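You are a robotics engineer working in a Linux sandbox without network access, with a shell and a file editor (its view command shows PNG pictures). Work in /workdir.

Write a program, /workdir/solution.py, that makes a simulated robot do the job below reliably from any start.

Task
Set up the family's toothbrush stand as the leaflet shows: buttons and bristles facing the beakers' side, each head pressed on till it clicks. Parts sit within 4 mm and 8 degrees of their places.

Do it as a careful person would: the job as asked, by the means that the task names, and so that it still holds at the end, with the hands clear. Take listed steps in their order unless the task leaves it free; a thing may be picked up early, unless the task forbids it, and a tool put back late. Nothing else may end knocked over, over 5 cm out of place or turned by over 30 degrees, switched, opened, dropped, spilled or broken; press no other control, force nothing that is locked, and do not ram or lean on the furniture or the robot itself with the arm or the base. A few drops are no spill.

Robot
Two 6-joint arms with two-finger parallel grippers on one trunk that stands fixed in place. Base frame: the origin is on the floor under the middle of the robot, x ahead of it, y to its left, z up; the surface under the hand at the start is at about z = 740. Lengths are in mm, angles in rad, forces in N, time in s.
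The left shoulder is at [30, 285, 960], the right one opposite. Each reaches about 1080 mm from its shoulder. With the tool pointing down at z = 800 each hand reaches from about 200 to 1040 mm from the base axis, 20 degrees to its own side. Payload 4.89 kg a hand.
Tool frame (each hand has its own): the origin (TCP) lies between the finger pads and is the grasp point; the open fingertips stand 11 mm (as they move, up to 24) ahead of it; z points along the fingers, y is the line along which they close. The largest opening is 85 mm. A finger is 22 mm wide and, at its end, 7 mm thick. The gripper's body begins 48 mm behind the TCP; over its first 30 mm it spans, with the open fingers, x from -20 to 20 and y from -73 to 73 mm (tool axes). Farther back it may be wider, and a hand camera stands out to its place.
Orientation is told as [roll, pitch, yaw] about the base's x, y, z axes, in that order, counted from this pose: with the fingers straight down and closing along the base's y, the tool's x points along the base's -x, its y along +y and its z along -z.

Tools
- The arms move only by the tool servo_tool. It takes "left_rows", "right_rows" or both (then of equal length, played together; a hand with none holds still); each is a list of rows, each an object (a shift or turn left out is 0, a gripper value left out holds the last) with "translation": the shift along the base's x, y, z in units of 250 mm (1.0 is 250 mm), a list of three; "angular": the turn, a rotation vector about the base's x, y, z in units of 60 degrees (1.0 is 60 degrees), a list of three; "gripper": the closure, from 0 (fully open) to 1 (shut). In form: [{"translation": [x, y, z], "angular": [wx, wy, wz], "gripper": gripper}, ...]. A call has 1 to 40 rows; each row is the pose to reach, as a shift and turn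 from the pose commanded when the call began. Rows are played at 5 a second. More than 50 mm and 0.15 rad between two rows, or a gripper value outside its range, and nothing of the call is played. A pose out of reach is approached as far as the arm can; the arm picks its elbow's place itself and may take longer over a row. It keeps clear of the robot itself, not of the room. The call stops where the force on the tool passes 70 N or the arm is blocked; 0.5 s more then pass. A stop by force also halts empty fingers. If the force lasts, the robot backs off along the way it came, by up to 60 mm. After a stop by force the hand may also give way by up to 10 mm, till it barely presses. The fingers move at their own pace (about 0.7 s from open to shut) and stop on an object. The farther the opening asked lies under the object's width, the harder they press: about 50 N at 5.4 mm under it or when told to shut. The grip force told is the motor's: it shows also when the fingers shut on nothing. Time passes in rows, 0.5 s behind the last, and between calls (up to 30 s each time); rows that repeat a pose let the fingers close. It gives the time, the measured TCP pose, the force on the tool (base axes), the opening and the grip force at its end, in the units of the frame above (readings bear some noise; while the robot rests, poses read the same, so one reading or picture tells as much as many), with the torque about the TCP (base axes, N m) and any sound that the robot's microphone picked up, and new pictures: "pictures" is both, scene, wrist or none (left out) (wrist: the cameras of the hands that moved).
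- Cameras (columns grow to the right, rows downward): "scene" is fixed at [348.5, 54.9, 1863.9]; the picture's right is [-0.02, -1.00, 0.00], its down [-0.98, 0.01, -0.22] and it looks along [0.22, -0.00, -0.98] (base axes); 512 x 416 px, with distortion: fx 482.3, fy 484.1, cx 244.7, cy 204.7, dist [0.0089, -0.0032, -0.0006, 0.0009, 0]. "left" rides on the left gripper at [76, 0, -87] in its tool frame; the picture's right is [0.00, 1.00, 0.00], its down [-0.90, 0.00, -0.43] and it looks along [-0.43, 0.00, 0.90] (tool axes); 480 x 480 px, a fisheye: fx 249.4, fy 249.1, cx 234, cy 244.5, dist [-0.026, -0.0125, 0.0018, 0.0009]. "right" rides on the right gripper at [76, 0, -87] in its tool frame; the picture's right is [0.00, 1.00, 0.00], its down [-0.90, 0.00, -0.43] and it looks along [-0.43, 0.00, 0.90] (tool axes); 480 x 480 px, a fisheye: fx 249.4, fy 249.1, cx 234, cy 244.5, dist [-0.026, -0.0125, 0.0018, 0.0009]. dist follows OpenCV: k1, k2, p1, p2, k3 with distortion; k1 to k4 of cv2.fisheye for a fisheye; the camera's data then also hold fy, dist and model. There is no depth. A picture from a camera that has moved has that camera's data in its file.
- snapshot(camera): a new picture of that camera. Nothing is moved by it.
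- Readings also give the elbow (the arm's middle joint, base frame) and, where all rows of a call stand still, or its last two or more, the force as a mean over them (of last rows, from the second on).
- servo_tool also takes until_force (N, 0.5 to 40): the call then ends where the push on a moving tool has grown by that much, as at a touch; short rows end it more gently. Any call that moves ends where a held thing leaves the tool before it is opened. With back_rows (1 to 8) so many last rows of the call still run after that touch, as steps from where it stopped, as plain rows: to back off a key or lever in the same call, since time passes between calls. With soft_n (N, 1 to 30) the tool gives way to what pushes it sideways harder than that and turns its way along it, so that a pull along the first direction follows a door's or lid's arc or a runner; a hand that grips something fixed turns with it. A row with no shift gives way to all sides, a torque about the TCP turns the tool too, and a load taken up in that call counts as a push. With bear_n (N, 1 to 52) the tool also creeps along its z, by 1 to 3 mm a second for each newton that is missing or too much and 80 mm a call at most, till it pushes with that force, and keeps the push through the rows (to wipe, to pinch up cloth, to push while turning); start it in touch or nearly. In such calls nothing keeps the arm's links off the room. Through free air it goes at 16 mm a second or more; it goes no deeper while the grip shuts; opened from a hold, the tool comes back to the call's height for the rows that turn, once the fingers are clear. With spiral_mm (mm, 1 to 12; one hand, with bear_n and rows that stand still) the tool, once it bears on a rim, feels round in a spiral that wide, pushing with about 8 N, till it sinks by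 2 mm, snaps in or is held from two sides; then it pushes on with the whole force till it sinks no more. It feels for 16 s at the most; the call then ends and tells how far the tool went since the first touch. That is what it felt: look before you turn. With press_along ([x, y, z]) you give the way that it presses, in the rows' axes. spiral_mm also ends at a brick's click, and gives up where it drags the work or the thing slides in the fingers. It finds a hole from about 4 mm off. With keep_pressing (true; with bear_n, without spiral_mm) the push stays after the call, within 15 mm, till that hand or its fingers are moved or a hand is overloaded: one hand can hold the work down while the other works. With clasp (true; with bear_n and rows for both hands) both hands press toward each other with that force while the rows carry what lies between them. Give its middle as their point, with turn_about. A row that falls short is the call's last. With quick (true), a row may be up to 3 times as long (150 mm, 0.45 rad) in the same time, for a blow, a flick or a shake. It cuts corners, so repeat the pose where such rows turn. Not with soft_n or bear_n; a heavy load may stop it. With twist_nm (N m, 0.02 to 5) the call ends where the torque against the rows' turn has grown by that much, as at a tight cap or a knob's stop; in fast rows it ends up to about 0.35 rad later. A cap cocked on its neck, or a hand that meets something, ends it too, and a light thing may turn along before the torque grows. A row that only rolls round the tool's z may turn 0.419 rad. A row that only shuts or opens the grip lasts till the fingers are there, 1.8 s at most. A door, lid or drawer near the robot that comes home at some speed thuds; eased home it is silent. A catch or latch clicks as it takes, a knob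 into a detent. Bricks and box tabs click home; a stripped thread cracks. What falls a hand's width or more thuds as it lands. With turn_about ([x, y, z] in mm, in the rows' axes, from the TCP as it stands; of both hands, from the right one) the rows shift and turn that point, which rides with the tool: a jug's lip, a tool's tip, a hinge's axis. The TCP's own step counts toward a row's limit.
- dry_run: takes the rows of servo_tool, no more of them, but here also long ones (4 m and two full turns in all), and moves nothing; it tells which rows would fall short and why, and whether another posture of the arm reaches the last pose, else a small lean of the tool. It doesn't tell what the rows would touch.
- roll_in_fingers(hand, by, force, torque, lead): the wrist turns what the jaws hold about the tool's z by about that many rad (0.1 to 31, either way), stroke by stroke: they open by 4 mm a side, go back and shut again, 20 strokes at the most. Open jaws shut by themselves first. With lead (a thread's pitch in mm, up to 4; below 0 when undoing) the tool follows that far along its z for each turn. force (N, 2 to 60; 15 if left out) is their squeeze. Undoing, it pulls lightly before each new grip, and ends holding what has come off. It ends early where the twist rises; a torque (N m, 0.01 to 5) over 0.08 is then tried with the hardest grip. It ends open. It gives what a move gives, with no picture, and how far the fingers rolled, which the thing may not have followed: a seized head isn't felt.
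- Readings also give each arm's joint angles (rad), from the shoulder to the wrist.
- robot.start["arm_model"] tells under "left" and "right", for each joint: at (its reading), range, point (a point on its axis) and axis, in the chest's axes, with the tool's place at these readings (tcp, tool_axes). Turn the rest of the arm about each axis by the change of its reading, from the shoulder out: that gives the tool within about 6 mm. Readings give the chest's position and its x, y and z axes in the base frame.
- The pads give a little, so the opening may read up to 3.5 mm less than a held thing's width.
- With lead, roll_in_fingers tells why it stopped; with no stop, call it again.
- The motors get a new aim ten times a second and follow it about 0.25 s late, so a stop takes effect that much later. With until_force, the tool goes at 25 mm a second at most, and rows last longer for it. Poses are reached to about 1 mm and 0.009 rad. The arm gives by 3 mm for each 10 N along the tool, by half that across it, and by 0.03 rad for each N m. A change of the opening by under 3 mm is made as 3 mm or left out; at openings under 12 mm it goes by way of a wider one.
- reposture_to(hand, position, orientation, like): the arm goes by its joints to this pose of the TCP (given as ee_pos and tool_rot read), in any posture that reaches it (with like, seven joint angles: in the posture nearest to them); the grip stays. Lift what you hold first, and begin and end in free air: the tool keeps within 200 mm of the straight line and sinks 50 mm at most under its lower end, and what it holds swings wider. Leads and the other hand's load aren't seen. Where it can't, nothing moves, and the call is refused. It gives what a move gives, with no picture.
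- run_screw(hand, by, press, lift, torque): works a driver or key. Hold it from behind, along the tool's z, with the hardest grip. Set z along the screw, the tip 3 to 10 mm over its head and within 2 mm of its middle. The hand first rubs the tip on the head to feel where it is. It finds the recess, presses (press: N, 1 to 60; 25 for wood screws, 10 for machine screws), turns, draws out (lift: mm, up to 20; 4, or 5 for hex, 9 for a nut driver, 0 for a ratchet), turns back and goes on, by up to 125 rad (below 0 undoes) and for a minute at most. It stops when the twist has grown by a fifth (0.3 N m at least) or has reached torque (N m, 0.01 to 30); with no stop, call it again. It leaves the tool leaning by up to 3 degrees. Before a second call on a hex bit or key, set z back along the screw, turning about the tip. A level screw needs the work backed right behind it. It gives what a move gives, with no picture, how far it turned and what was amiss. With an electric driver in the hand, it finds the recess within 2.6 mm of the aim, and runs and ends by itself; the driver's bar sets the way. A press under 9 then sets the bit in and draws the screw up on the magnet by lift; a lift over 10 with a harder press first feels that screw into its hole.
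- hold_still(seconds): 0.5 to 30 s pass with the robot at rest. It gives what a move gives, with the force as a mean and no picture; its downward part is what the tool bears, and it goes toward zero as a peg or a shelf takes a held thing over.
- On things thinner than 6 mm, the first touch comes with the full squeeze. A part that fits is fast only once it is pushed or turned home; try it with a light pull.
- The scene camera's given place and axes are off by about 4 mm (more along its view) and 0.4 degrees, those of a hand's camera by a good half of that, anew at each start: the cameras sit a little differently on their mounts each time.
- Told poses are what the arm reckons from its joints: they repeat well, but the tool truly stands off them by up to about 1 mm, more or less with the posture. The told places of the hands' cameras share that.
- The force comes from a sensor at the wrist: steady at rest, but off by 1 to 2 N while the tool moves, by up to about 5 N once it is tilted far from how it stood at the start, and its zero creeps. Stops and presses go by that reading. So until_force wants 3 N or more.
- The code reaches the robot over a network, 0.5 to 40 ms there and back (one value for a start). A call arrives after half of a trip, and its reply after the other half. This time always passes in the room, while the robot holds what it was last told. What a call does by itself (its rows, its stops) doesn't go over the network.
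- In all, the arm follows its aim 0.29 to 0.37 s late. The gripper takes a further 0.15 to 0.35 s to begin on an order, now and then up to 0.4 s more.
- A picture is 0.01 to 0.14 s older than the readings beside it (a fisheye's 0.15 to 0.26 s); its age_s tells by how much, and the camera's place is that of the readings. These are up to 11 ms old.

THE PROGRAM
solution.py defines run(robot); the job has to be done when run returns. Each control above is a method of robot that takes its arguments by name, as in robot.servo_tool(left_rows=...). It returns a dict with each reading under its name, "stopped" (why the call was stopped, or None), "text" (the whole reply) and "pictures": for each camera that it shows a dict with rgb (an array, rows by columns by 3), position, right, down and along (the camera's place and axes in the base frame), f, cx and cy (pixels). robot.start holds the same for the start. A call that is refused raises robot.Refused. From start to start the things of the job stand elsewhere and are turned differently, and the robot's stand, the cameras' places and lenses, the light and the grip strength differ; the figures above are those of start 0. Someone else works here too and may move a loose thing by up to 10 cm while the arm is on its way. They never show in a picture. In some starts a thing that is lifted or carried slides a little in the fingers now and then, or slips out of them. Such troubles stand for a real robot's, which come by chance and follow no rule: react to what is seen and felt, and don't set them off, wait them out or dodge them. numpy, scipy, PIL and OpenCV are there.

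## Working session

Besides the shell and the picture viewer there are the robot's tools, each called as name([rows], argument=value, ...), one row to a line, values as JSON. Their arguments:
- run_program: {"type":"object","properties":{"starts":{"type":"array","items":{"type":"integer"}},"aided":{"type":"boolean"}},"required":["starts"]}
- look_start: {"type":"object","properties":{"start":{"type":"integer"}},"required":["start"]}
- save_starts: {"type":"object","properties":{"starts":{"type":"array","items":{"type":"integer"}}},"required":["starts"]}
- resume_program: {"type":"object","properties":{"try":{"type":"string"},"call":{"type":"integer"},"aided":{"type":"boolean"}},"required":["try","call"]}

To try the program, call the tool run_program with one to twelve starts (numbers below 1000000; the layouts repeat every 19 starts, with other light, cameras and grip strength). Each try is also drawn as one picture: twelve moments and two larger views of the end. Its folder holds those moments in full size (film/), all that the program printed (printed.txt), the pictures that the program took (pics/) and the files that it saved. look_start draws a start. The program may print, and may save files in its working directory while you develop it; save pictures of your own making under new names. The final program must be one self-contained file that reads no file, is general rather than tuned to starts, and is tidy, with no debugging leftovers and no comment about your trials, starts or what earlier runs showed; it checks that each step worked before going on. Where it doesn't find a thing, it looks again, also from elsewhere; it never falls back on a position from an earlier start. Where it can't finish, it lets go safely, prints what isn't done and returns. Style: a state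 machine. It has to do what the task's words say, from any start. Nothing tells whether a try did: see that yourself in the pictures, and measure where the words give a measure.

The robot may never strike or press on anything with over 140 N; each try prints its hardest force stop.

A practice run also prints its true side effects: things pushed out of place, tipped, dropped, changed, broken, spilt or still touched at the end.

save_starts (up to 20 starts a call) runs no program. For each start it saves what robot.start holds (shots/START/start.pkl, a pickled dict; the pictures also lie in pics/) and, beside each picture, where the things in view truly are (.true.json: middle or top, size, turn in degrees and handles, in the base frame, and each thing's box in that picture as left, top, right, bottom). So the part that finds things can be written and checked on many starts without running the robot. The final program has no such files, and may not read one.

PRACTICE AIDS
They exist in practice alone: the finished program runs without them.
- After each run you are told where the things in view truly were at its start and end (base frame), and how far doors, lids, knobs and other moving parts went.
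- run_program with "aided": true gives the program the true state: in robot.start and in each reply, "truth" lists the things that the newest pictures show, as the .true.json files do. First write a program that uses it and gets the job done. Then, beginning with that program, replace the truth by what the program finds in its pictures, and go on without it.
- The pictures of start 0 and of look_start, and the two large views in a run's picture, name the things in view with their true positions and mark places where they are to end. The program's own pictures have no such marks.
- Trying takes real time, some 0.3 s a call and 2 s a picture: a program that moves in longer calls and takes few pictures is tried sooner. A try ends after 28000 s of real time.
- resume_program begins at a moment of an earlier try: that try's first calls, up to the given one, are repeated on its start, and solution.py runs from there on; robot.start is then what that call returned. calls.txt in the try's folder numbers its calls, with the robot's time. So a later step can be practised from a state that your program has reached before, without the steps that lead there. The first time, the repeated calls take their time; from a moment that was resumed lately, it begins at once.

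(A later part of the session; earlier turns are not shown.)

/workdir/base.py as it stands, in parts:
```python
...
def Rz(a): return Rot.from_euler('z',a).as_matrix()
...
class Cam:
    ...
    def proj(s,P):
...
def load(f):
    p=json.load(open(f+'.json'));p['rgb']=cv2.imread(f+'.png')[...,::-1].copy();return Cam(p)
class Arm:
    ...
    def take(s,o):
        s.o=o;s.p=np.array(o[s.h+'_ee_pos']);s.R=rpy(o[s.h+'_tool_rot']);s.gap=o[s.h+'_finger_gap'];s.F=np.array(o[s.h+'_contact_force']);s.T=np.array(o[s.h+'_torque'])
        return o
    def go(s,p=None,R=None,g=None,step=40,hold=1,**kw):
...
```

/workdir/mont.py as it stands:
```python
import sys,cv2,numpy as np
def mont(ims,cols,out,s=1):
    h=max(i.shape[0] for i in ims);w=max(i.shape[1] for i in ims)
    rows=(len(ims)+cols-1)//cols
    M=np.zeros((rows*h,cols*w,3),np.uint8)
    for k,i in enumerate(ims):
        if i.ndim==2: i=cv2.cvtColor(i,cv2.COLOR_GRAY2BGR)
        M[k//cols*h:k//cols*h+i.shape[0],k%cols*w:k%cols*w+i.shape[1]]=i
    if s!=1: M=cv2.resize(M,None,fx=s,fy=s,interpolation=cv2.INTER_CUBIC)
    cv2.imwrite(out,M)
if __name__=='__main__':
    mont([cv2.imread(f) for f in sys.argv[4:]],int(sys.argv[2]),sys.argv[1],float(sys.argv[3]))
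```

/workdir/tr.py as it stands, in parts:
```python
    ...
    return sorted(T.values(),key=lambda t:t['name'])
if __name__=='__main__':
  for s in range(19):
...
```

View /workdir/v/a.png

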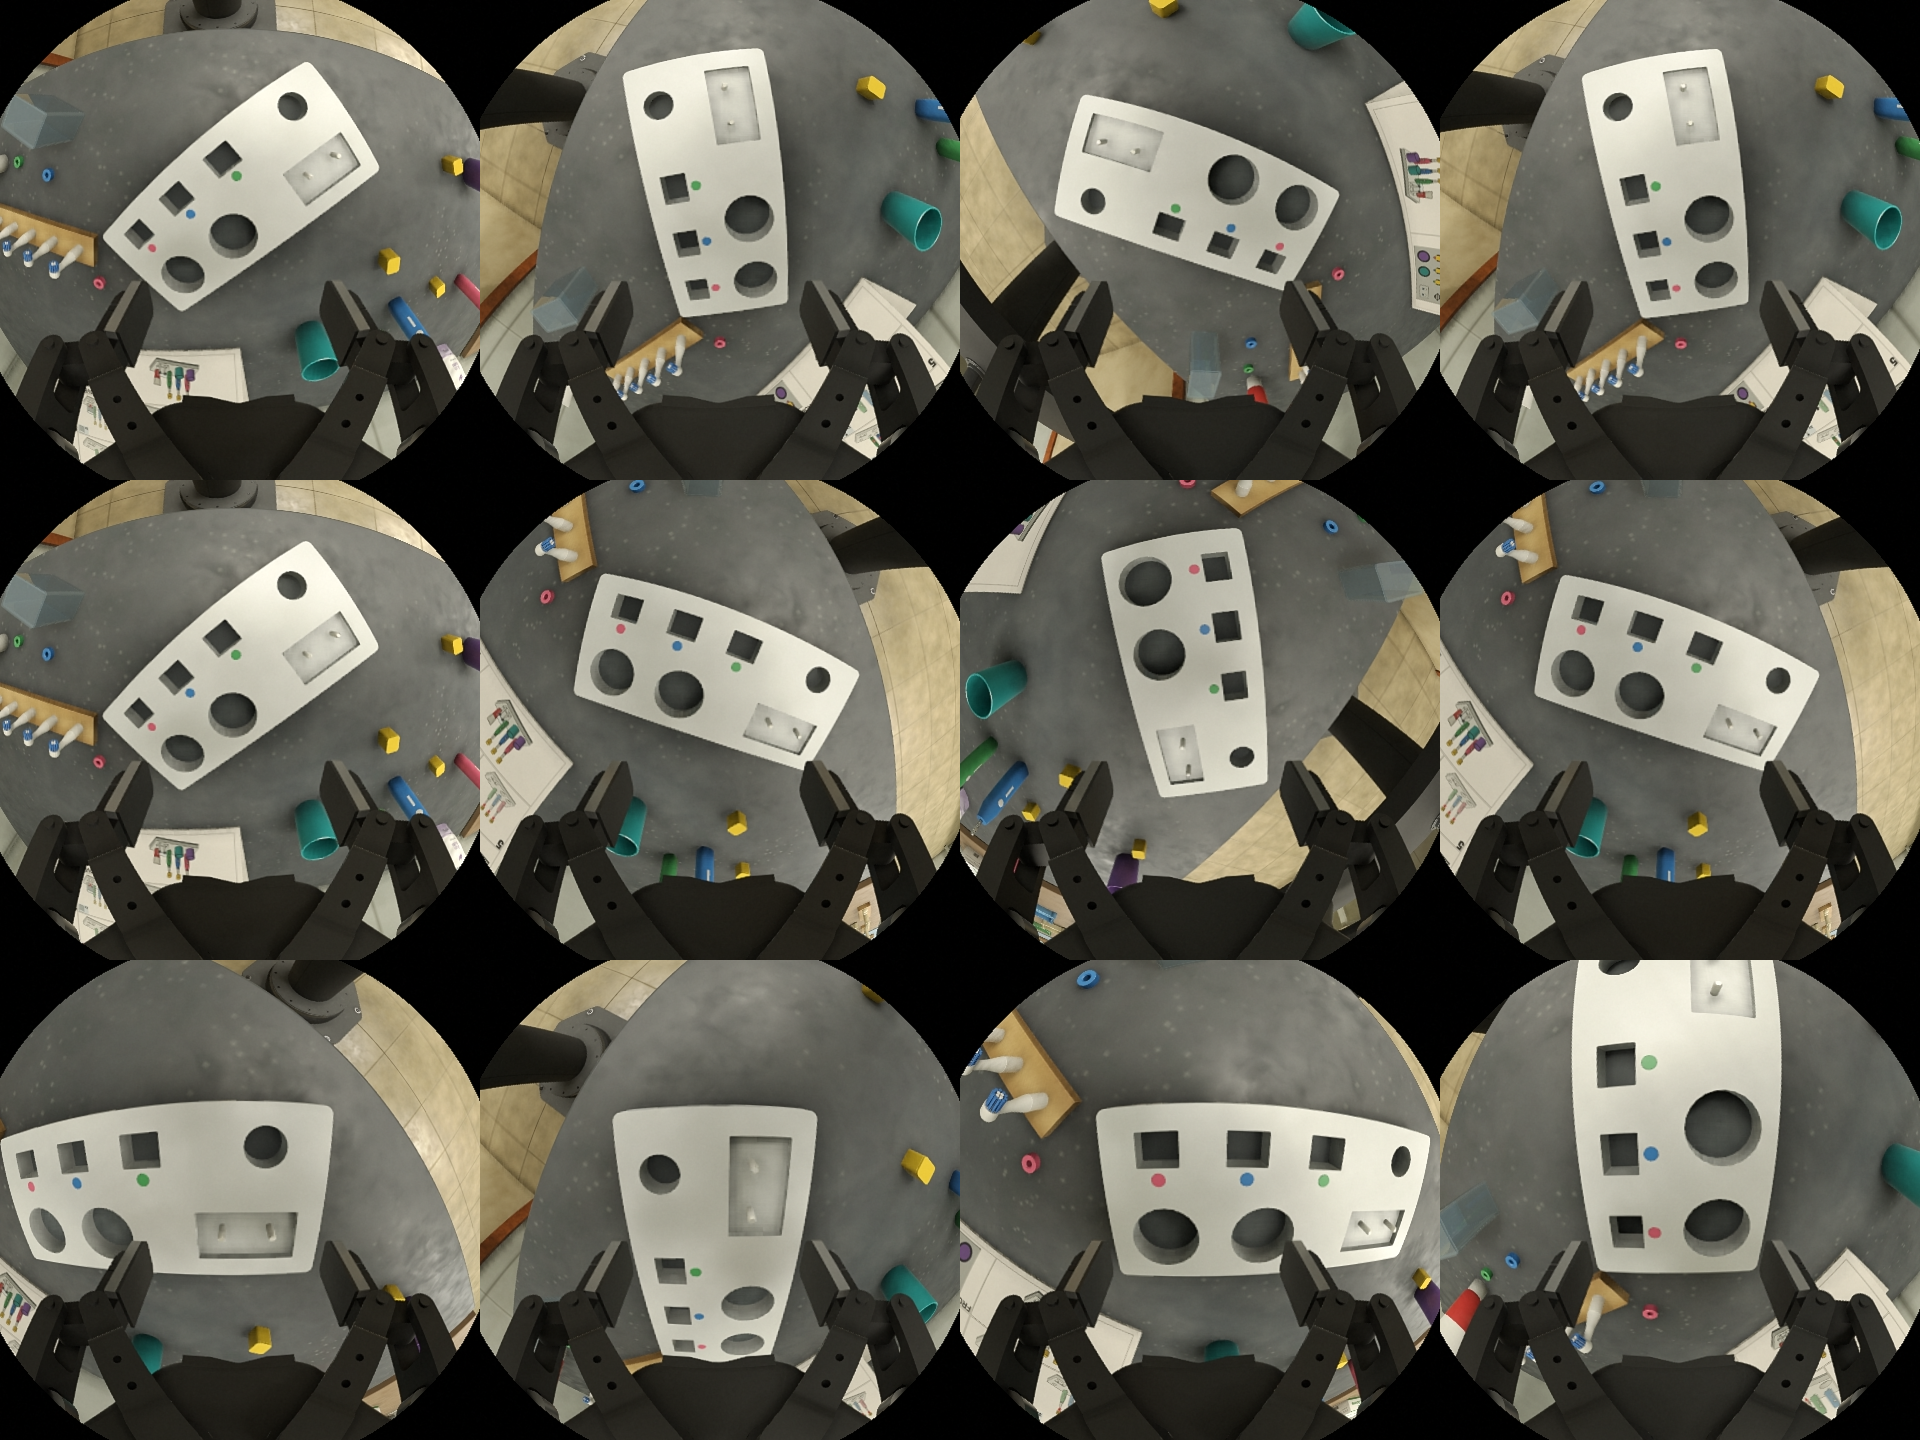

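View /workdir/v/b.png

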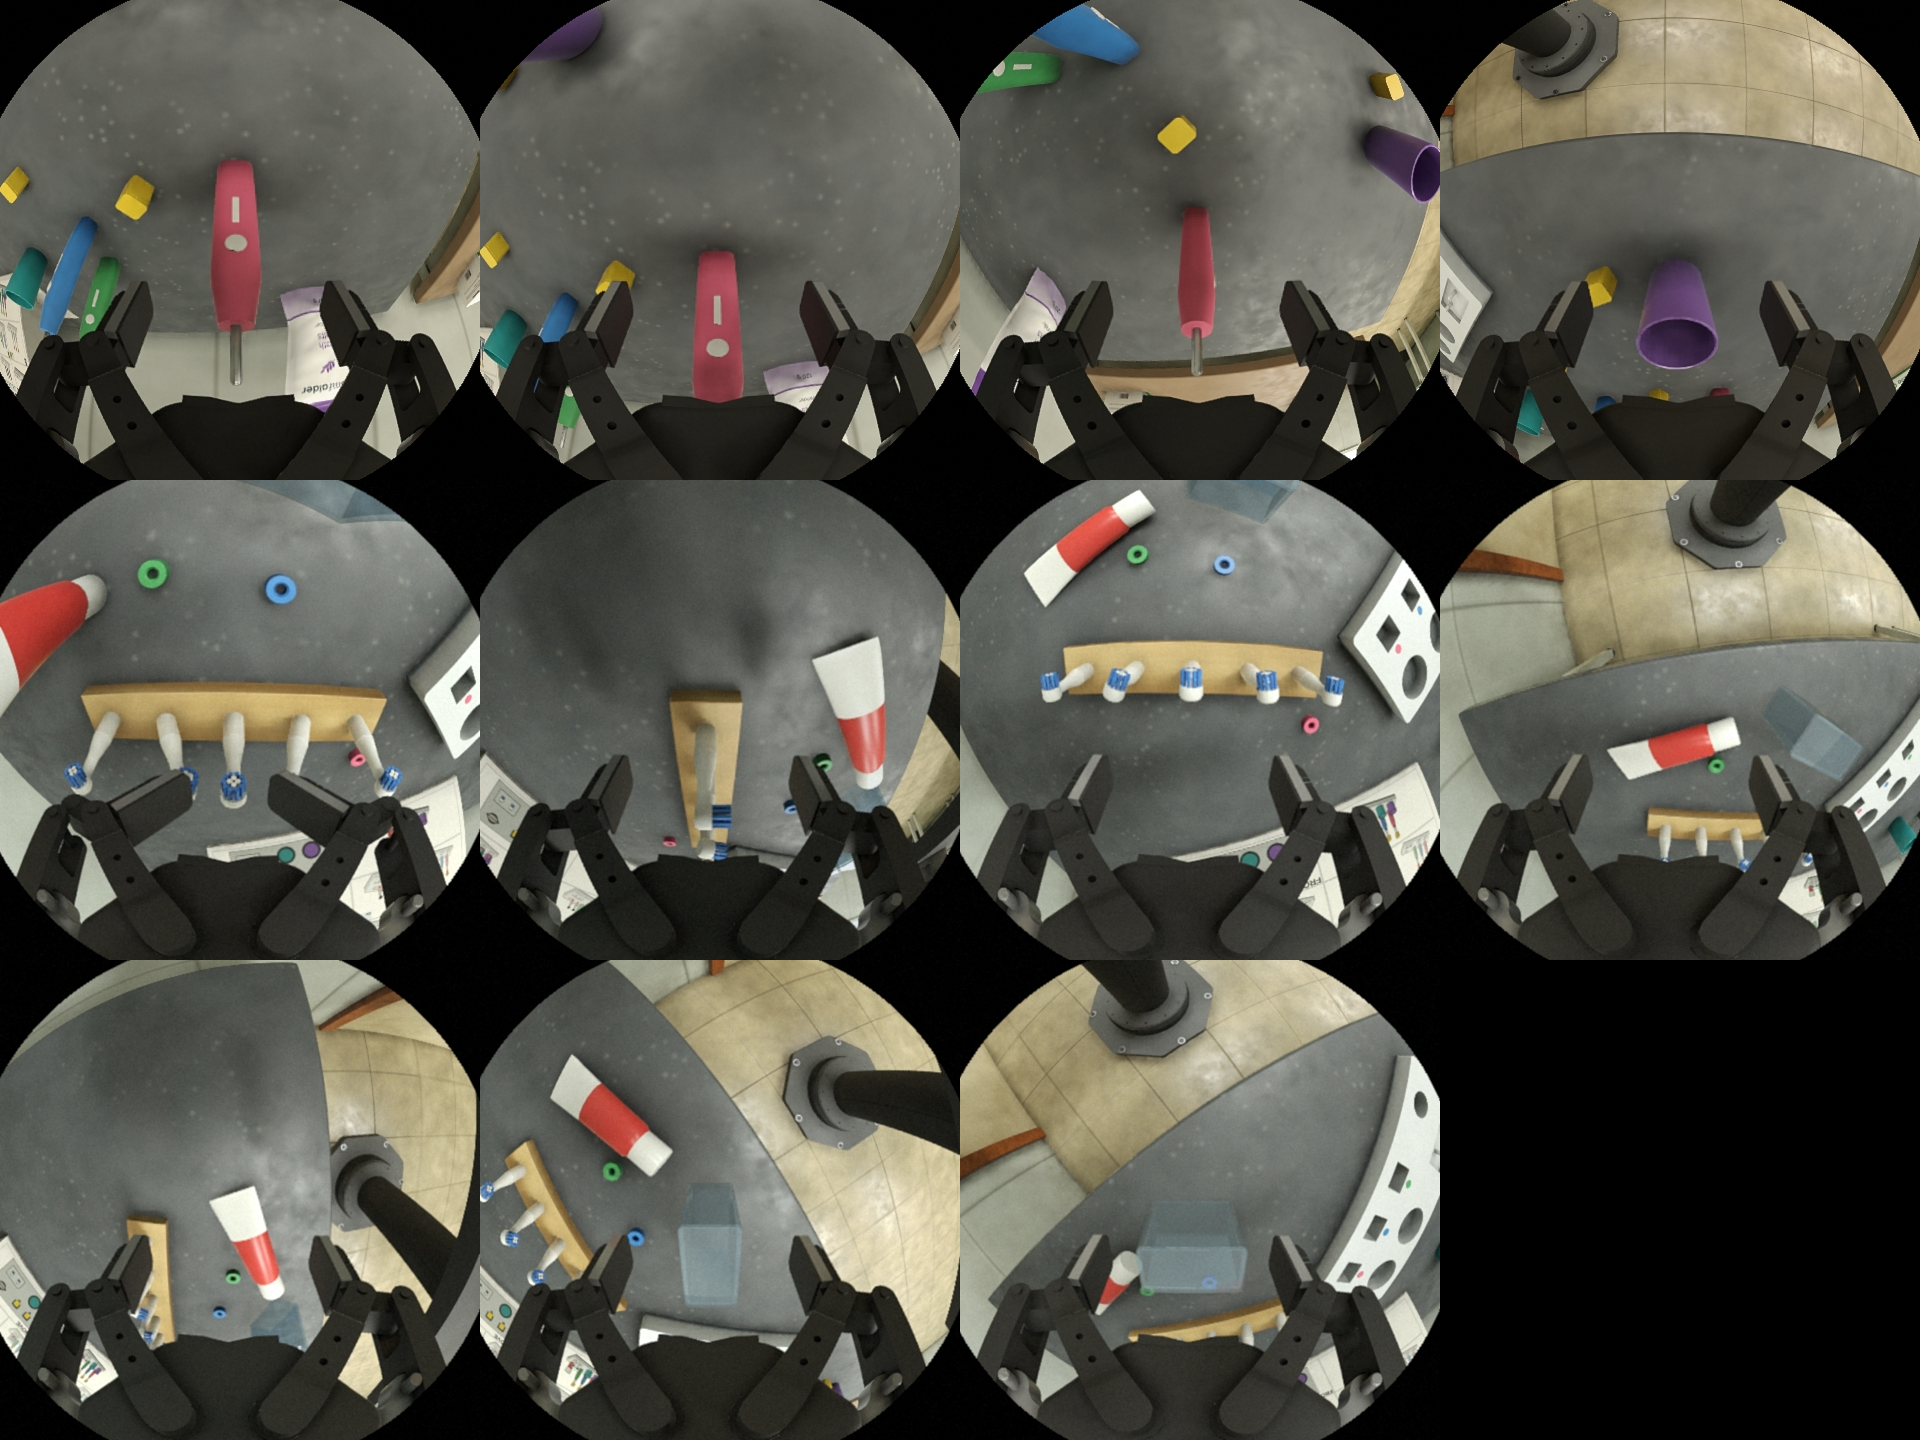

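```bash
cd /workdir; cat > ortho.py <<'E'
from base import *
from mont import mont
def plane(c,o,u,v,ur,vr,res,grid=10):
    a,b=np.meshgrid(np.arange(ur[0],ur[1],res),np.arange(vr[1],vr[0],-res))
    uv=c.proj(np.array(o)+a[...,None]*np.array(u)+b[...,None]*np.array(v)).astype(np.float32)
    im=cv2.remap(np.ascontiguousarray(c.rgb[...,::-1]),uv[...,0],uv[...,1],cv2.INTER_CUBIC)
    if grid:
        for x in np.arange(np.ceil(ur[0]/grid)*grid,ur[1],grid):
            for y in np.arange(np.ceil(vr[0]/grid)*grid,vr[1],grid):
                cv2.circle(im,(int(round((x-ur[0])/res)),int(round((vr[1]-y)/res))),1,(0,255,255) if x and y else (0,0,255),-1)
        for x in np.arange(np.ceil(ur[0]/grid/2)*grid*2,ur[1],grid*2): cv2.putText(im,'%d'%x,(int((x-ur[0])/res)-8,12),0,.4,(0,255,0))
        for y in np.arange(np.ceil(vr[0]/grid)*grid,vr[1],grid): cv2.putText(im,'%d'%y,(0,int((vr[1]-y)/res)+4),0,.4,(0,255,0))
    return im
def ax(d): return Rz(np.radians(d))
E
python3 -c "
from ortho import *
L=lambda n:load('runs/005_start0/pics/'+n)
R=ax(129)
mont([plane(L(n),[612,58,768],R[:,0],R[:,1],(-155,155),(-78,78),.25) for n in ('015_left','030_left')],1,'v/a.png')
Z=[0,0,1]
mont([plane(L('046_left'),[751,493,740],ax(-99)[:,0],Z,(-25,25),(-10,170),.2),plane(L('052_left'),[751,493,740],ax(-99)[:,1],Z,(-25,25),(-10,170),.2),
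plane(L('061_right'),[646,-236,740],ax(-106)[:,0],Z,(-25,25),(-10,90),.12),
plane(L('065_right'),[621,-325,740],ax(-106)[:,1],Z,(-25,25),(-10,90),.12),
],4,'v/b.png')
"
```

```text
(no output)
```

View /workdir/v/a.png

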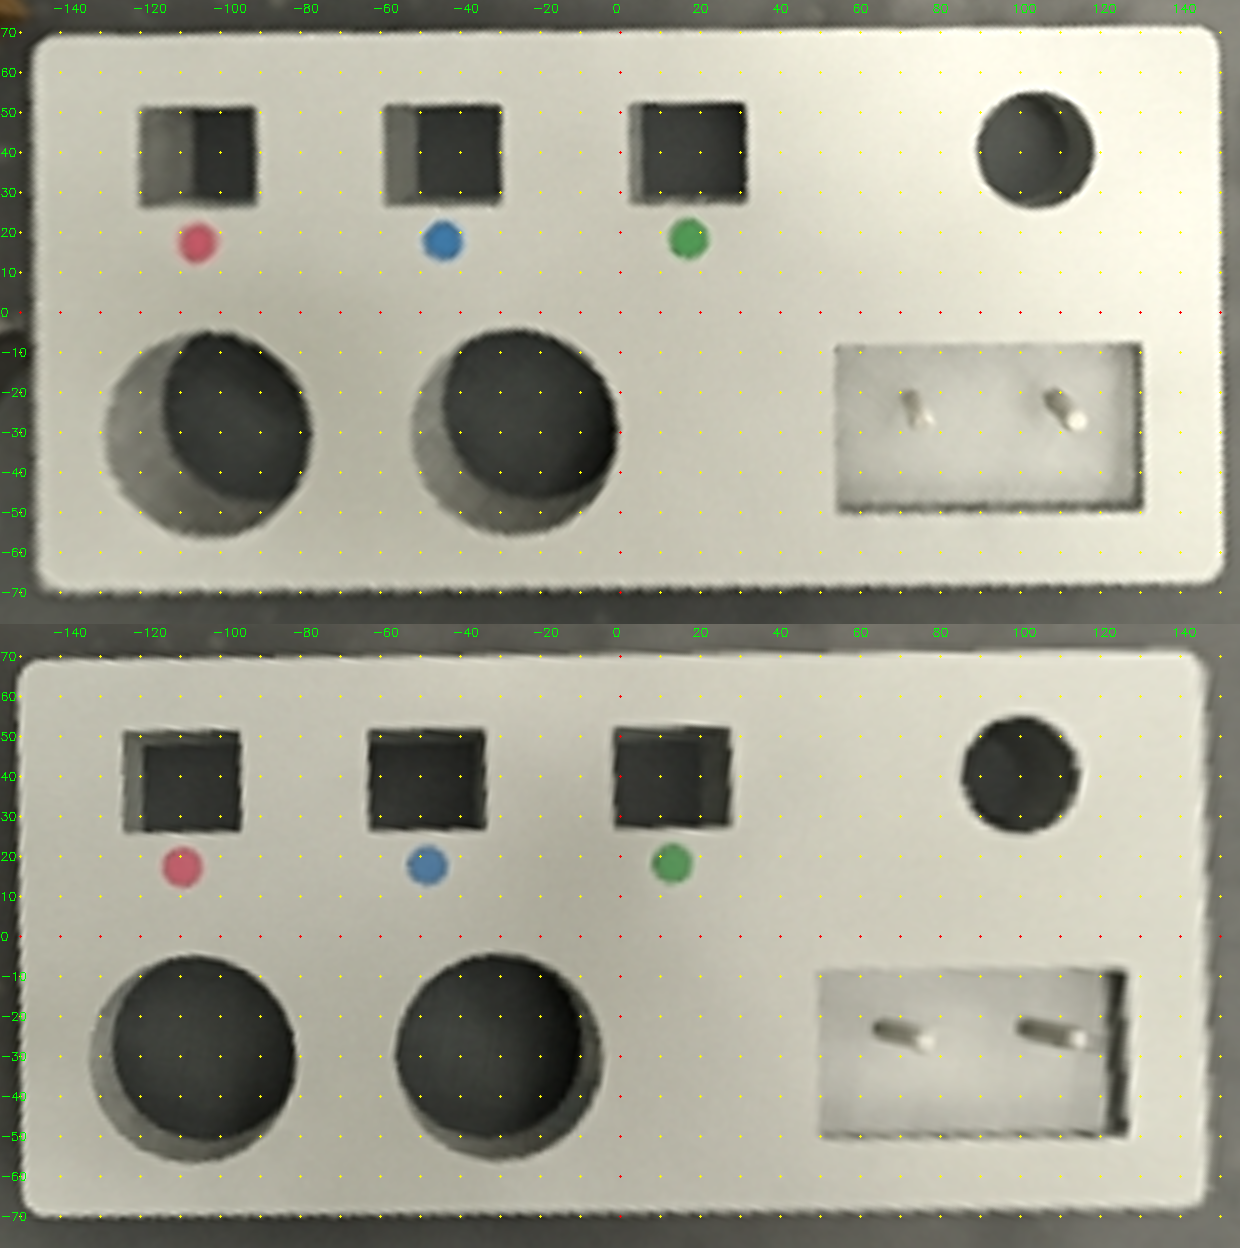

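View /workdir/v/b.png

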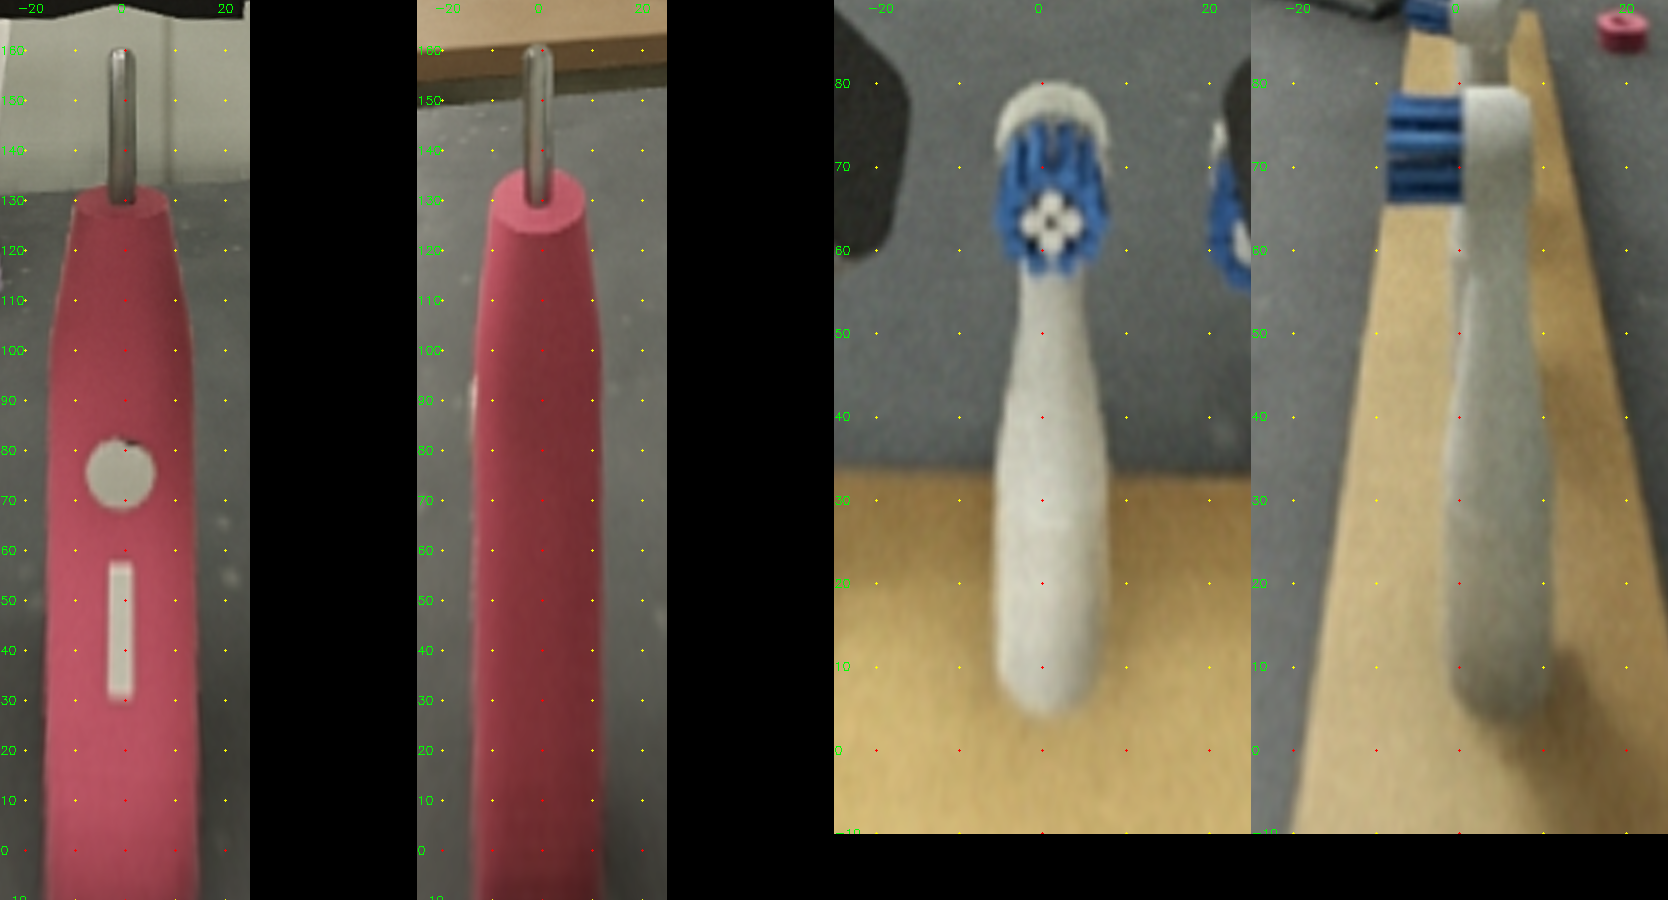

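```bash
cd /workdir; cat > fit1.py <<'E'
from base import *
from scipy.optimize import least_squares
import glob,copy
np.set_printoptions(precision=3,suppress=True,linewidth=200)
MOUNT=np.array([[0,1,0],[-.9026,0,-.4305],[-.4305,0,.9026]])
def rect(cx,cy,w,h,m=2,st=3):
    P=[];N=[]
    for n,L,o in (((1,0),h,w),((-1,0),h,w),((0,1),w,h),((0,-1),w,h)):
        n=np.array(n,float);t=np.array([-n[1],n[0]])
        k=st
        for s in np.linspace(-L/2+m,L/2-m,k): P.append([cx,cy]+n*o/2+t*s);N.append(n)
    return np.array(P),np.array(N)
def circ(cx,cy,d,k):
    a=np.arange(k)*2*np.pi/k;n=np.c_[np.cos(a),np.sin(a)];return [cx,cy]+n*d/2,n
names='W H sx0 sx1 sx2 sy sw sh tx ty td bx0 bx1 by bd dy dd hx hy hw hh'.split()
s0=np.array([290,136,-108,-46,16,39,29,25,100,39,29,-104,-28,-30,51,18,10,88,-29,76,42.])
def model(s):
    W,H,a,b,c,sy,sw,sh,tx,ty,td,b0,b1,by,bd,dy,dd,hx,hy,hw,hh=s
    L=[];p,n=rect(0,0,W,H,8,24);L.append((p,-n))
    for x in (a,b,c): L+= [rect(x,sy,sw,sh,3,6),circ(x,dy,dd,12)]
    L+=[circ(tx,ty,td,24),circ(b0,by,bd,32),circ(b1,by,bd,32),rect(hx,hy,hw,hh,4,8)]
    return np.vstack([l[0] for l in L]),np.vstack([l[1] for l in L])
def moved(c,m):
    d=copy.copy(c);Rt=c.R.T@MOUNT
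    d.p=c.p+Rt@m[:3];d.R=Rot.from_rotvec(m[3:6]/200).as_matrix()@c.R
    if len(m)>6: d.fx=c.fx+m[6];d.fy=c.fy+m[7];d.cx=c.cx+m[8];d.cy=c.cy+m[9];d.d=c.d+[m[10]/100,0,0,0]
    return d
def edges(g,uv,n,r):
    t=np.arange(-r-1,r+1.01,.25)
    q=(uv[:,None]+n[:,None]*t[None,:,None]).astype(np.float32)
    p=cv2.remap(g,q[...,0],q[...,1],cv2.INTER_CUBIC)
    d=p[:,8:]-p[:,:-8];d=cv2.GaussianBlur(d,(5,1),1)
    k=np.clip(d.argmax(1),1,d.shape[1]-2);i=np.arange(len(k))
    a,b,c=d[i,k-1],d[i,k],d[i,k+1]
    off=t[k+4]+.25*np.clip(.5*(a-c)/(a-2*b+c-1e-6),-1,1)
    return off,b
if __name__=='__main__':
  cams=[load(f[:-4]) for f in sorted(glob.glob('runs/005_start0/pics/*left.png'))[:13]]
  G=[c.rgb.min(2).astype(np.float32) for c in cams]
  for nm in (6,11):
    x=np.r_[612,58,770,np.radians(129.3),np.zeros(nm),0,s0[2:]]
    def world(x):
        P,N=model(np.r_[290,136,x[5+nm:]]);R=Rz(x[3])[:,:2]
        return x[:3]+P@R.T,N@R.T
    for r in (6,4,2,1.5,1.5):
        P,N=world(x);obs=[]
        for c,g in zip(cams,G):
            d=moved(c,x[4:4+nm]);uv=d.proj(P);T=np.cross(N,[0,0,1]);t=d.proj(P+T*.5)-uv;n=np.c_[t[:,1],-t[:,0]];n/=np.linalg.norm(n,axis=1)[:,None]
            n*=np.sign(((d.proj(P+N*.5)-uv)*n).sum(1))[:,None]
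            off,b=edges(g,uv,n,r)
            ok=(b>25)&(uv[:,1]<275)&(np.hypot(*(uv-[234,244]).T)<235)&(abs(off)<r-.2)
            obs.append((ok,(uv+n*off[:,None])[ok],n[ok]))
        def res(x,split=False):
            P,N=world(x)
            o=[((moved(c,x[4:4+nm]).proj(P[ok])-q)*n).sum(1)-x[4+nm] for c,(ok,q,n) in zip(cams,obs)]
            return o if split else np.concatenate(o)
        x=least_squares(res,x,loss='soft_l1',f_scale=.3).x
    print(x[:3],np.degrees(x[3]),'mount',x[4:4+nm],'bias',x[4+nm]);print(dict(zip(names[2:],x[5+nm:].round(2).tolist())))
    print([round(float(np.median(abs(o))*1.48),2) for o in res(x,1)])
    for c,(ok,q,n) in zip(cams,obs):
        def r1(y):
            z=x.copy();z[:4]+=y;P,N=world(z);return ((moved(c,x[4:4+nm]).proj(P[ok])-q)*n).sum(1)-x[4+nm]
        s=least_squares(r1,np.zeros(4),loss='soft_l1',f_scale=.3);print(s.x*[1,1,1,57.3],round(np.median(abs(s.fun))*1.48,2),end=' | ')
    print()
E
time python3 fit1.py
```

```text
[612.292  58.177 748.046] 129.4110051105112 mount [-3.689 -0.606 25.34  -0.143  0.162 -0.233] bias 0.09391245450250486
{'sx0': -105.01, 'sx1': -45.05, 'sx2': 14.89, 'sy': 37.95, 'sw': 29.0, 'sh': 25.01, 'tx': 99.87, 'ty': 37.98, 'td': 28.87, 'bx0': -102.97, 'bx1': -28.07, 'by': -29.99, 'bd': 50.73, 'dy': 16.99, 'dd': 9.74, 'hx': 87.88, 'hy': -29.98, 'hw': 75.6, 'hh': 41.81}
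[0.21, 0.14, 0.21, 0.19, 0.28, 0.23, 0.15, 0.15, 0.14, 0.17, 0.4, 0.21, 0.28]
[ 0.221  0.128 -0.229 -0.019] 0.12 | [-0.035  0.048 -0.115 -0.01 ] 0.13 | [ 0.067  0.088 -0.198 -0.009] 0.16 | [-0.113  0.128  0.04   0.024] 0.17 | [-0.229 -0.068 -0.45  -0.036] 0.2 | [ 0.086 -0.254  0.041 -0.012] 0.14 | [-0.104 -0.048  0.087  0.036] 0.12 | [ 0.004  0.075 -0.03  -0.041] 0.13 | [-0.043 -0.103  0.086  0.032] 0.12 | [ 0.037 -0.111 -0.032 -0.003] 0.15 | [0.1   0.165 0.357 0.044] 0.33 | [-0.087  0.067  0.153  0.011] 0.18 | [ 0.194 -0.073  0.079 -0.021] 0.17 | 
[612.288  58.174 749.406] 129.41695956444175 mount [-3.792 -0.631 24.411 -0.217 -0.602 -0.3   -0.358 -0.631  0.903 -0.225 -0.002] bias 0.114324796451653
{'sx0': -105.03, 'sx1': -45.05, 'sx2': 14.89, 'sy': 37.95, 'sw': 29.05, 'sh': 25.05, 'tx': 99.88, 'ty': 37.98, 'td': 28.91, 'bx0': -103.0, 'bx1': -28.08, 'by': -29.99, 'bd': 50.78, 'dy': 16.99, 'dd': 9.78, 'hx': 87.91, 'hy': -29.98, 'hw': 75.68, 'hh': 41.85}
[0.18, 0.15, 0.19, 0.19, 0.26, 0.24, 0.15, 0.13, 0.14, 0.19, 0.47, 0.21, 0.26]
[ 0.184  0.146 -0.076 -0.012] 0.12 | [-0.033  0.053 -0.123  0.01 ] 0.14 | [ 0.057  0.119 -0.105  0.002] 0.16 | [-0.102  0.108  0.078  0.002] 0.17 | [-0.237 -0.043 -0.352 -0.026] 0.17 | [ 0.081 -0.248  0.036  0.01 ] 0.13 | [-0.117 -0.042  0.127  0.02 ] 0.13 | [ 0.032  0.047  0.05  -0.03 ] 0.13 | [-0.053 -0.087  0.116  0.016] 0.12 | [ 0.067 -0.123 -0.086 -0.018] 0.14 | [0.148 0.141 0.186 0.045] 0.34 | [-0.057  0.112  0.062 -0.004] 0.19 | [ 0.175 -0.103 -0.055  0.006] 0.19 | 
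real	0m6.115s
user	0m10.227s
sys	0m0.091s
```

```bash
cd /workdir
cat > t1.py <<'E'
def run(robot):
    np.set_printoptions(precision=2,suppress=True,linewidth=200)
    L=Arm(robot,'left');rng=np.random.default_rng(0)
    L.go([680,100,1000],hold=3)
    cmd=L.p.copy()
    def mv(ds,tag,**kw):
        nonlocal cmd
        o=robot.servo_tool(left_rows=[dict(translation=list(np.array(d)/250)) for d in ds],**kw);L.take(o)
        cmd=cmd+ds[-1]
        print(tag,np.array(ds[-1]),'err',L.p-cmd,np.array(o['left_tool_rot'])*1000,o['t'])
    for k in range(10): mv([[.25,0,0]]*2,'x')
    for k in range(10): mv([[-.25,0,0]]*2,'x')
    for k in range(6): mv([[0,.25,0]]*2,'y')
    for k in range(6):
        d=np.r_[rng.uniform(-.5,.5,2),0];mv([d+[0,0,6],d+[0,0,6],d,d],'zdetour')
    for k in range(6):
        d=np.r_[rng.uniform(-.5,.5,2),0];mv([d+[4,4,4],d+[4,4,4],d,d],'xyzdetour')
    for k in range(6):
        d=rng.uniform(-20,20,3);mv([d,d],'big');mv([[0,0,0]]*3,'  hold')
    for k in range(8): mv([[0,0,-4.]],'down',until_force=5)
E
cat base.py t1.py > solution.py
```

```text
(no output)
```

run_program(starts=[0], aided=true)

```text
start 0: the program ran to its end; ended at 69 s after 59 calls; force stops 0; side effects: none; picture: runs/006_start0/film.png
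truly, at the start (base frame, mm): toothbrush stand middle [612.0, 58.0, 760.0], turned 129.0 degrees; pink toothbrush handle middle [751.0, 493.0, 819.0], turned -99.0 degrees; pink marker ring middle [734.0, -137.0, 744.0], turned 141.0 degrees; head cover middle [547.0, 361.0, 753.0], turned 25.0 degrees; blue toothbrush handle middle [784.0, 321.0, 819.0], turned -64.0 degrees; blue marker ring middle [571.0, -188.0, 744.0], turned -80.0 degrees; head cover middle [695.0, 267.0, 753.0], turned -77.0 degrees; green toothbrush handle middle [855.0, 312.0, 819.0], turned -106.0 degrees; green marker ring middle [541.0, -253.0, 744.0], turned 99.0 degrees; head cover middle [752.0, 406.0, 753.0], turned 123.0 degrees; purple rinsing beaker middle [548.0, 429.0, 780.0], turned 78.0 degrees; teal rinsing beaker middle [824.0, 171.0, 780.0], turned -137.0 degrees; clear hood middle [499.0, -159.0, 779.0], turned 54.0 degrees; red toothpaste tube middle [534.0, -300.0, 806.0], turned -10.0 degrees; brush head middle [672.0, -148.0, 788.0], turned -106.0 degrees; brush head middle [659.0, -192.0, 788.0], turned -106.0 degrees
truly, at the end (base frame, mm): toothbrush stand middle [612.0, 58.0, 760.0], turned 129.0 degrees; pink toothbrush handle middle [751.0, 493.0, 819.0], turned -99.0 degrees; pink marker ring middle [734.0, -137.0, 744.0], turned 141.0 degrees; head cover middle [547.0, 361.0, 753.0], turned 25.0 degrees; blue toothbrush handle middle [784.0, 321.0, 819.0], turned -64.0 degrees; blue marker ring middle [571.0, -188.0, 744.0], turned -80.0 degrees; head cover middle [695.0, 267.0, 753.0], turned -77.0 degrees; green toothbrush handle middle [855.0, 312.0, 819.0], turned -106.0 degrees; green marker ring middle [541.0, -253.0, 744.0], turned 99.0 degrees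; head cover middle [752.0, 406.0, 753.0], turned 123.0 degrees; purple rinsing beaker middle [548.0, 429.0, 780.0], turned 78.0 degrees; teal rinsing beaker middle [824.0, 171.0, 780.0], turned -137.0 degrees; clear hood middle [499.0, -159.0, 779.0], turned 54.0 degrees; red toothpaste tube middle [534.0, -300.0, 806.0], turned -10.0 degrees; brush head middle [672.0, -148.0, 788.0], turned -106.0 degrees; brush head middle [659.0, -192.0, 788.0], turned -106.0 degrees
  0.  ] err [0.  0.1 0.3] [ 0. -2. -2.] 23.6
y [0.   0.25 0.  ] err [ 0.   -0.15  0.3 ] [ 0. -2. -2.] 24.7
y [0.   0.25 0.  ] err [ 0.  -0.4  0.3] [ 0. -2. -2.] 25.8
y [0.   0.25 0.  ] err [0.1  0.45 0.  ] [ 0. -2. -2.] 26.9
y [0.   0.25 0.  ] err [0.  0.1 0. ] [ 0. -2. -2.] 28.0
y [0.   0.25 0.  ] err [ 0.   -0.05  0.  ] [ 0. -2. -2.] 29.1
y [0.   0.25 0.  ] err [ 0.  -0.4  0. ] [ 0. -2. -2.] 30.2
zdetour [ 0.14 -0.23  0.  ] err [-0.14 -0.17  0.  ] [ 0. -2. -2.] 31.6
zdetour [-0.46 -0.48  0.  ] err [-0.58  0.21  0.3 ] [ 0. -2. -2.] 33.1
zdetour [0.31 0.41 0.  ] err [-0.49 -0.2   0.  ] [ 0. -2. -2.] 34.6
zdetour [0.11 0.23 0.  ] err [-0.6  -0.33 -0.2 ] [ 0.  0. -2.] 36.1
zdetour [0.04 0.44 0.  ] err [-0.54  0.14  0.  ] [ 0. -2. -2.] 37.6
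zdetour [ 0.32 -0.5   0.  ] err [-0.16 -0.37  0.2 ] [ 0. -2. -2.] 39.1
xyzdetour [ 0.36 -0.47  0.  ] err [-0.71 -0.2   0.3 ] [ 0. -2. -2.] 40.6
xyzdetour [ 0.23 -0.32  0.  ] err [-0.74  0.02  0.2 ] [ 0. -2. -2.] 42.0
xyzdetour [0.36 0.04 0.  ] err [ 0.19 -0.02  0.2 ] [ 0. -2. -2.] 43.5
xyzdetour [-0.2  -0.08  0.  ] err [-0.21 -0.54  0.5 ] [ 0. -2. -2.] 45.0
xyzdetour [-0.47 -0.38  0.  ] err [ 0.06 -0.36  0.4 ] [ 0. -2. -2.] 46.5
xyzdetour [0.17 0.15 0.  ] err [-0.41 -0.41  0.2 ] [ 0. -2. -2.] 48.0
big [ 4.62 -4.65 19.89] err [-0.12 -0.76  0.01] [ 0. -2. -2.] 49.1
  hold [0 0 0] err [-0.12 -0.66  0.01] [ 0. -2. -2.] 50.4
big [19.23  7.42  6.02] err [-0.76 -0.18 -0.11] [ 0.  0. -2.] 51.5
  hold [0 0 0] err [-0.86 -0.18 -0.01] [ 0. -2. -2.] 52.7
big [  7.54  -4.44 -14.6 ] err [-0.99 -0.64  0.19] [ 0.  0. -2.] 53.8
  hold [0 0 0] err [-0.09 -0.54 -0.11] [ 0. -2. -2.] 55.1
big [ 8.86  1.01 -7.59] err [-0.35  0.25 -0.22] [ 0.  0. -2.] 56.2
  hold [0 0 0] err [-0.25  0.25 -0.12] [ 0. -2. -2.] 57.5
big [-0.57 15.58 17.36] err [-0.19  0.17 -0.08] [ 0. -2. -2.] 58.6
  hold [0 0 0] err [-0.29  0.07 -0.18] [ 0.  0. -2.] 59.9
big [-5.69  2.86 -7.13] err [ 0.1  -0.59  0.44] [ 0. -2. -2.] 60.9
  hold [0 0 0] err [ 0.   -0.59  0.34] [ 0.  0. -2.] 62.2
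down [ 0.  0. -4.] err [ 0.2  -0.79  0.34] [ 0. -2. -2.] 63.1
down [ 0.  0. -4.] err [-0.1  -0.79  0.24] [ 0.  0. -2.] 64.0
down [ 0.  0. -4.] err [-0.1  -0.69  0.04] [ 0.  0. -2.] 64.9
down [ 0.  0. -4.] err [ 0.   -0.79 -0.06] [ 0.  0. -2.] 65.8
down [ 0.  0. -4.] err [-0.1  -0.89  0.04] [ 0.  0. -2.] 66.7
down [ 0.  0. -4.] err [-0.1  -0.79 -0.16] [ 0.  0. -2.] 67.5
down [ 0.  0. -4.] err [ 0.   -0.79 -0.16] [ 0. -2. -2.] 68.4
down [ 0.  0. -4.] err [-0.3  -0.69 -0.06] [ 0.  0. -2.] 69.3
```

```bash
cd /workdir; cat runs/006*/printed.txt | head -40
```

```text
x [0.25 0.   0.  ] err [-0.25  0.    0.1 ] [ 0. -2. -2.] 3.0
x [0.25 0.   0.  ] err [-0.5  0.   0. ] [ 0. -2. -2.] 4.1
x [0.25 0.   0.  ] err [-0.75  0.1   0.  ] [ 0. -2. -2.] 5.2
x [0.25 0.   0.  ] err [-1.  0.  0.] [ 0. -2. -2.] 6.2
x [0.25 0.   0.  ] err [-0.05  0.1   0.  ] [ 0.  0. -2.] 7.3
x [0.25 0.   0.  ] err [-0.3  0.   0.1] [ 0. -2. -2.] 8.4
x [0.25 0.   0.  ] err [-0.55  0.    0.  ] [ 0. -2. -2.] 9.5
x [0.25 0.   0.  ] err [-0.8  0.   0. ] [ 0. -2. -2.] 10.6
x [0.25 0.   0.  ] err [-1.05  0.    0.1 ] [ 0. -2. -2.] 11.7
x [0.25 0.   0.  ] err [-0.4  0.   0. ] [ 0.  0. -2.] 12.8
x [-0.25  0.    0.  ] err [-0.15  0.    0.1 ] [ 0. -2. -2.] 13.9
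x [-0.25  0.    0.  ] err [-1.1  0.   0. ] [ 0. -2. -2.] 14.9
x [-0.25  0.    0.  ] err [-0.85  0.   -0.1 ] [ 0. -2. -2.] 16.0
x [-0.25  0.    0.  ] err [-0.6  0.   0. ] [ 0. -2. -2.] 17.1
x [-0.25  0.    0.  ] err [-0.35  0.    0.  ] [ 0. -2. -2.] 18.2
x [-0.25  0.    0.  ] err [-0.1  0.   0. ] [ 0. -2. -2.] 19.3
x [-0.25  0.    0.  ] err [-0.75  0.1   0.3 ] [ 0. -2. -2.] 20.4
x [-0.25  0.    0.  ] err [-0.5  0.1  0.2] [ 0. -2. -2.] 21.5
x [-0.25  0.    0.  ] err [-0.25  0.1   0.3 ] [ 0. -2. -2.] 22.6
x [-0.25  0.    0.  ] err [0.  0.1 0.3] [ 0. -2. -2.] 23.6
y [0.   0.25 0.  ] err [ 0.   -0.15  0.3 ] [ 0. -2. -2.] 24.7
y [0.   0.25 0.  ] err [ 0.  -0.4  0.3] [ 0. -2. -2.] 25.8
y [0.   0.25 0.  ] err [0.1  0.45 0.  ] [ 0. -2. -2.] 26.9
y [0.   0.25 0.  ] err [0.  0.1 0. ] [ 0. -2. -2.] 28.0
y [0.   0.25 0.  ] err [ 0.   -0.05  0.  ] [ 0. -2. -2.] 29.1
y [0.   0.25 0.  ] err [ 0.  -0.4  0. ] [ 0. -2. -2.] 30.2
zdetour [ 0.14 -0.23  0.  ] err [-0.14 -0.17  0.  ] [ 0. -2. -2.] 31.6
zdetour [-0.46 -0.48  0.  ] err [-0.58  0.21  0.3 ] [ 0. -2. -2.] 33.1
zdetour [0.31 0.41 0.  ] err [-0.49 -0.2   0.  ] [ 0. -2. -2.] 34.6
zdetour [0.11 0.23 0.  ] err [-0.6  -0.33 -0.2 ] [ 0.  0. -2.] 36.1
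zdetour [0.04 0.44 0.  ] err [-0.54  0.14  0.  ] [ 0. -2. -2.] 37.6
zdetour [ 0.32 -0.5   0.  ] err [-0.16 -0.37  0.2 ] [ 0. -2. -2.] 39.1
xyzdetour [ 0.36 -0.47  0.  ] err [-0.71 -0.2   0.3 ] [ 0. -2. -2.] 40.6
xyzdetour [ 0.23 -0.32  0.  ] err [-0.74  0.02  0.2 ] [ 0. -2. -2.] 42.0
xyzdetour [0.36 0.04 0.  ] err [ 0.19 -0.02  0.2 ] [ 0. -2. -2.] 43.5
xyzdetour [-0.2  -0.08  0.  ] err [-0.21 -0.54  0.5 ] [ 0. -2. -2.] 45.0
xyzdetour [-0.47 -0.38  0.  ] err [ 0.06 -0.36  0.4 ] [ 0. -2. -2.] 46.5
xyzdetour [0.17 0.15 0.  ] err [-0.41 -0.41  0.2 ] [ 0. -2. -2.] 48.0
big [ 4.62 -4.65 19.89] err [-0.12 -0.76  0.01] [ 0. -2. -2.] 49.1
  hold [0 0 0] err [-0.12 -0.66  0.01] [ 0. -2. -2.] 50.4
```

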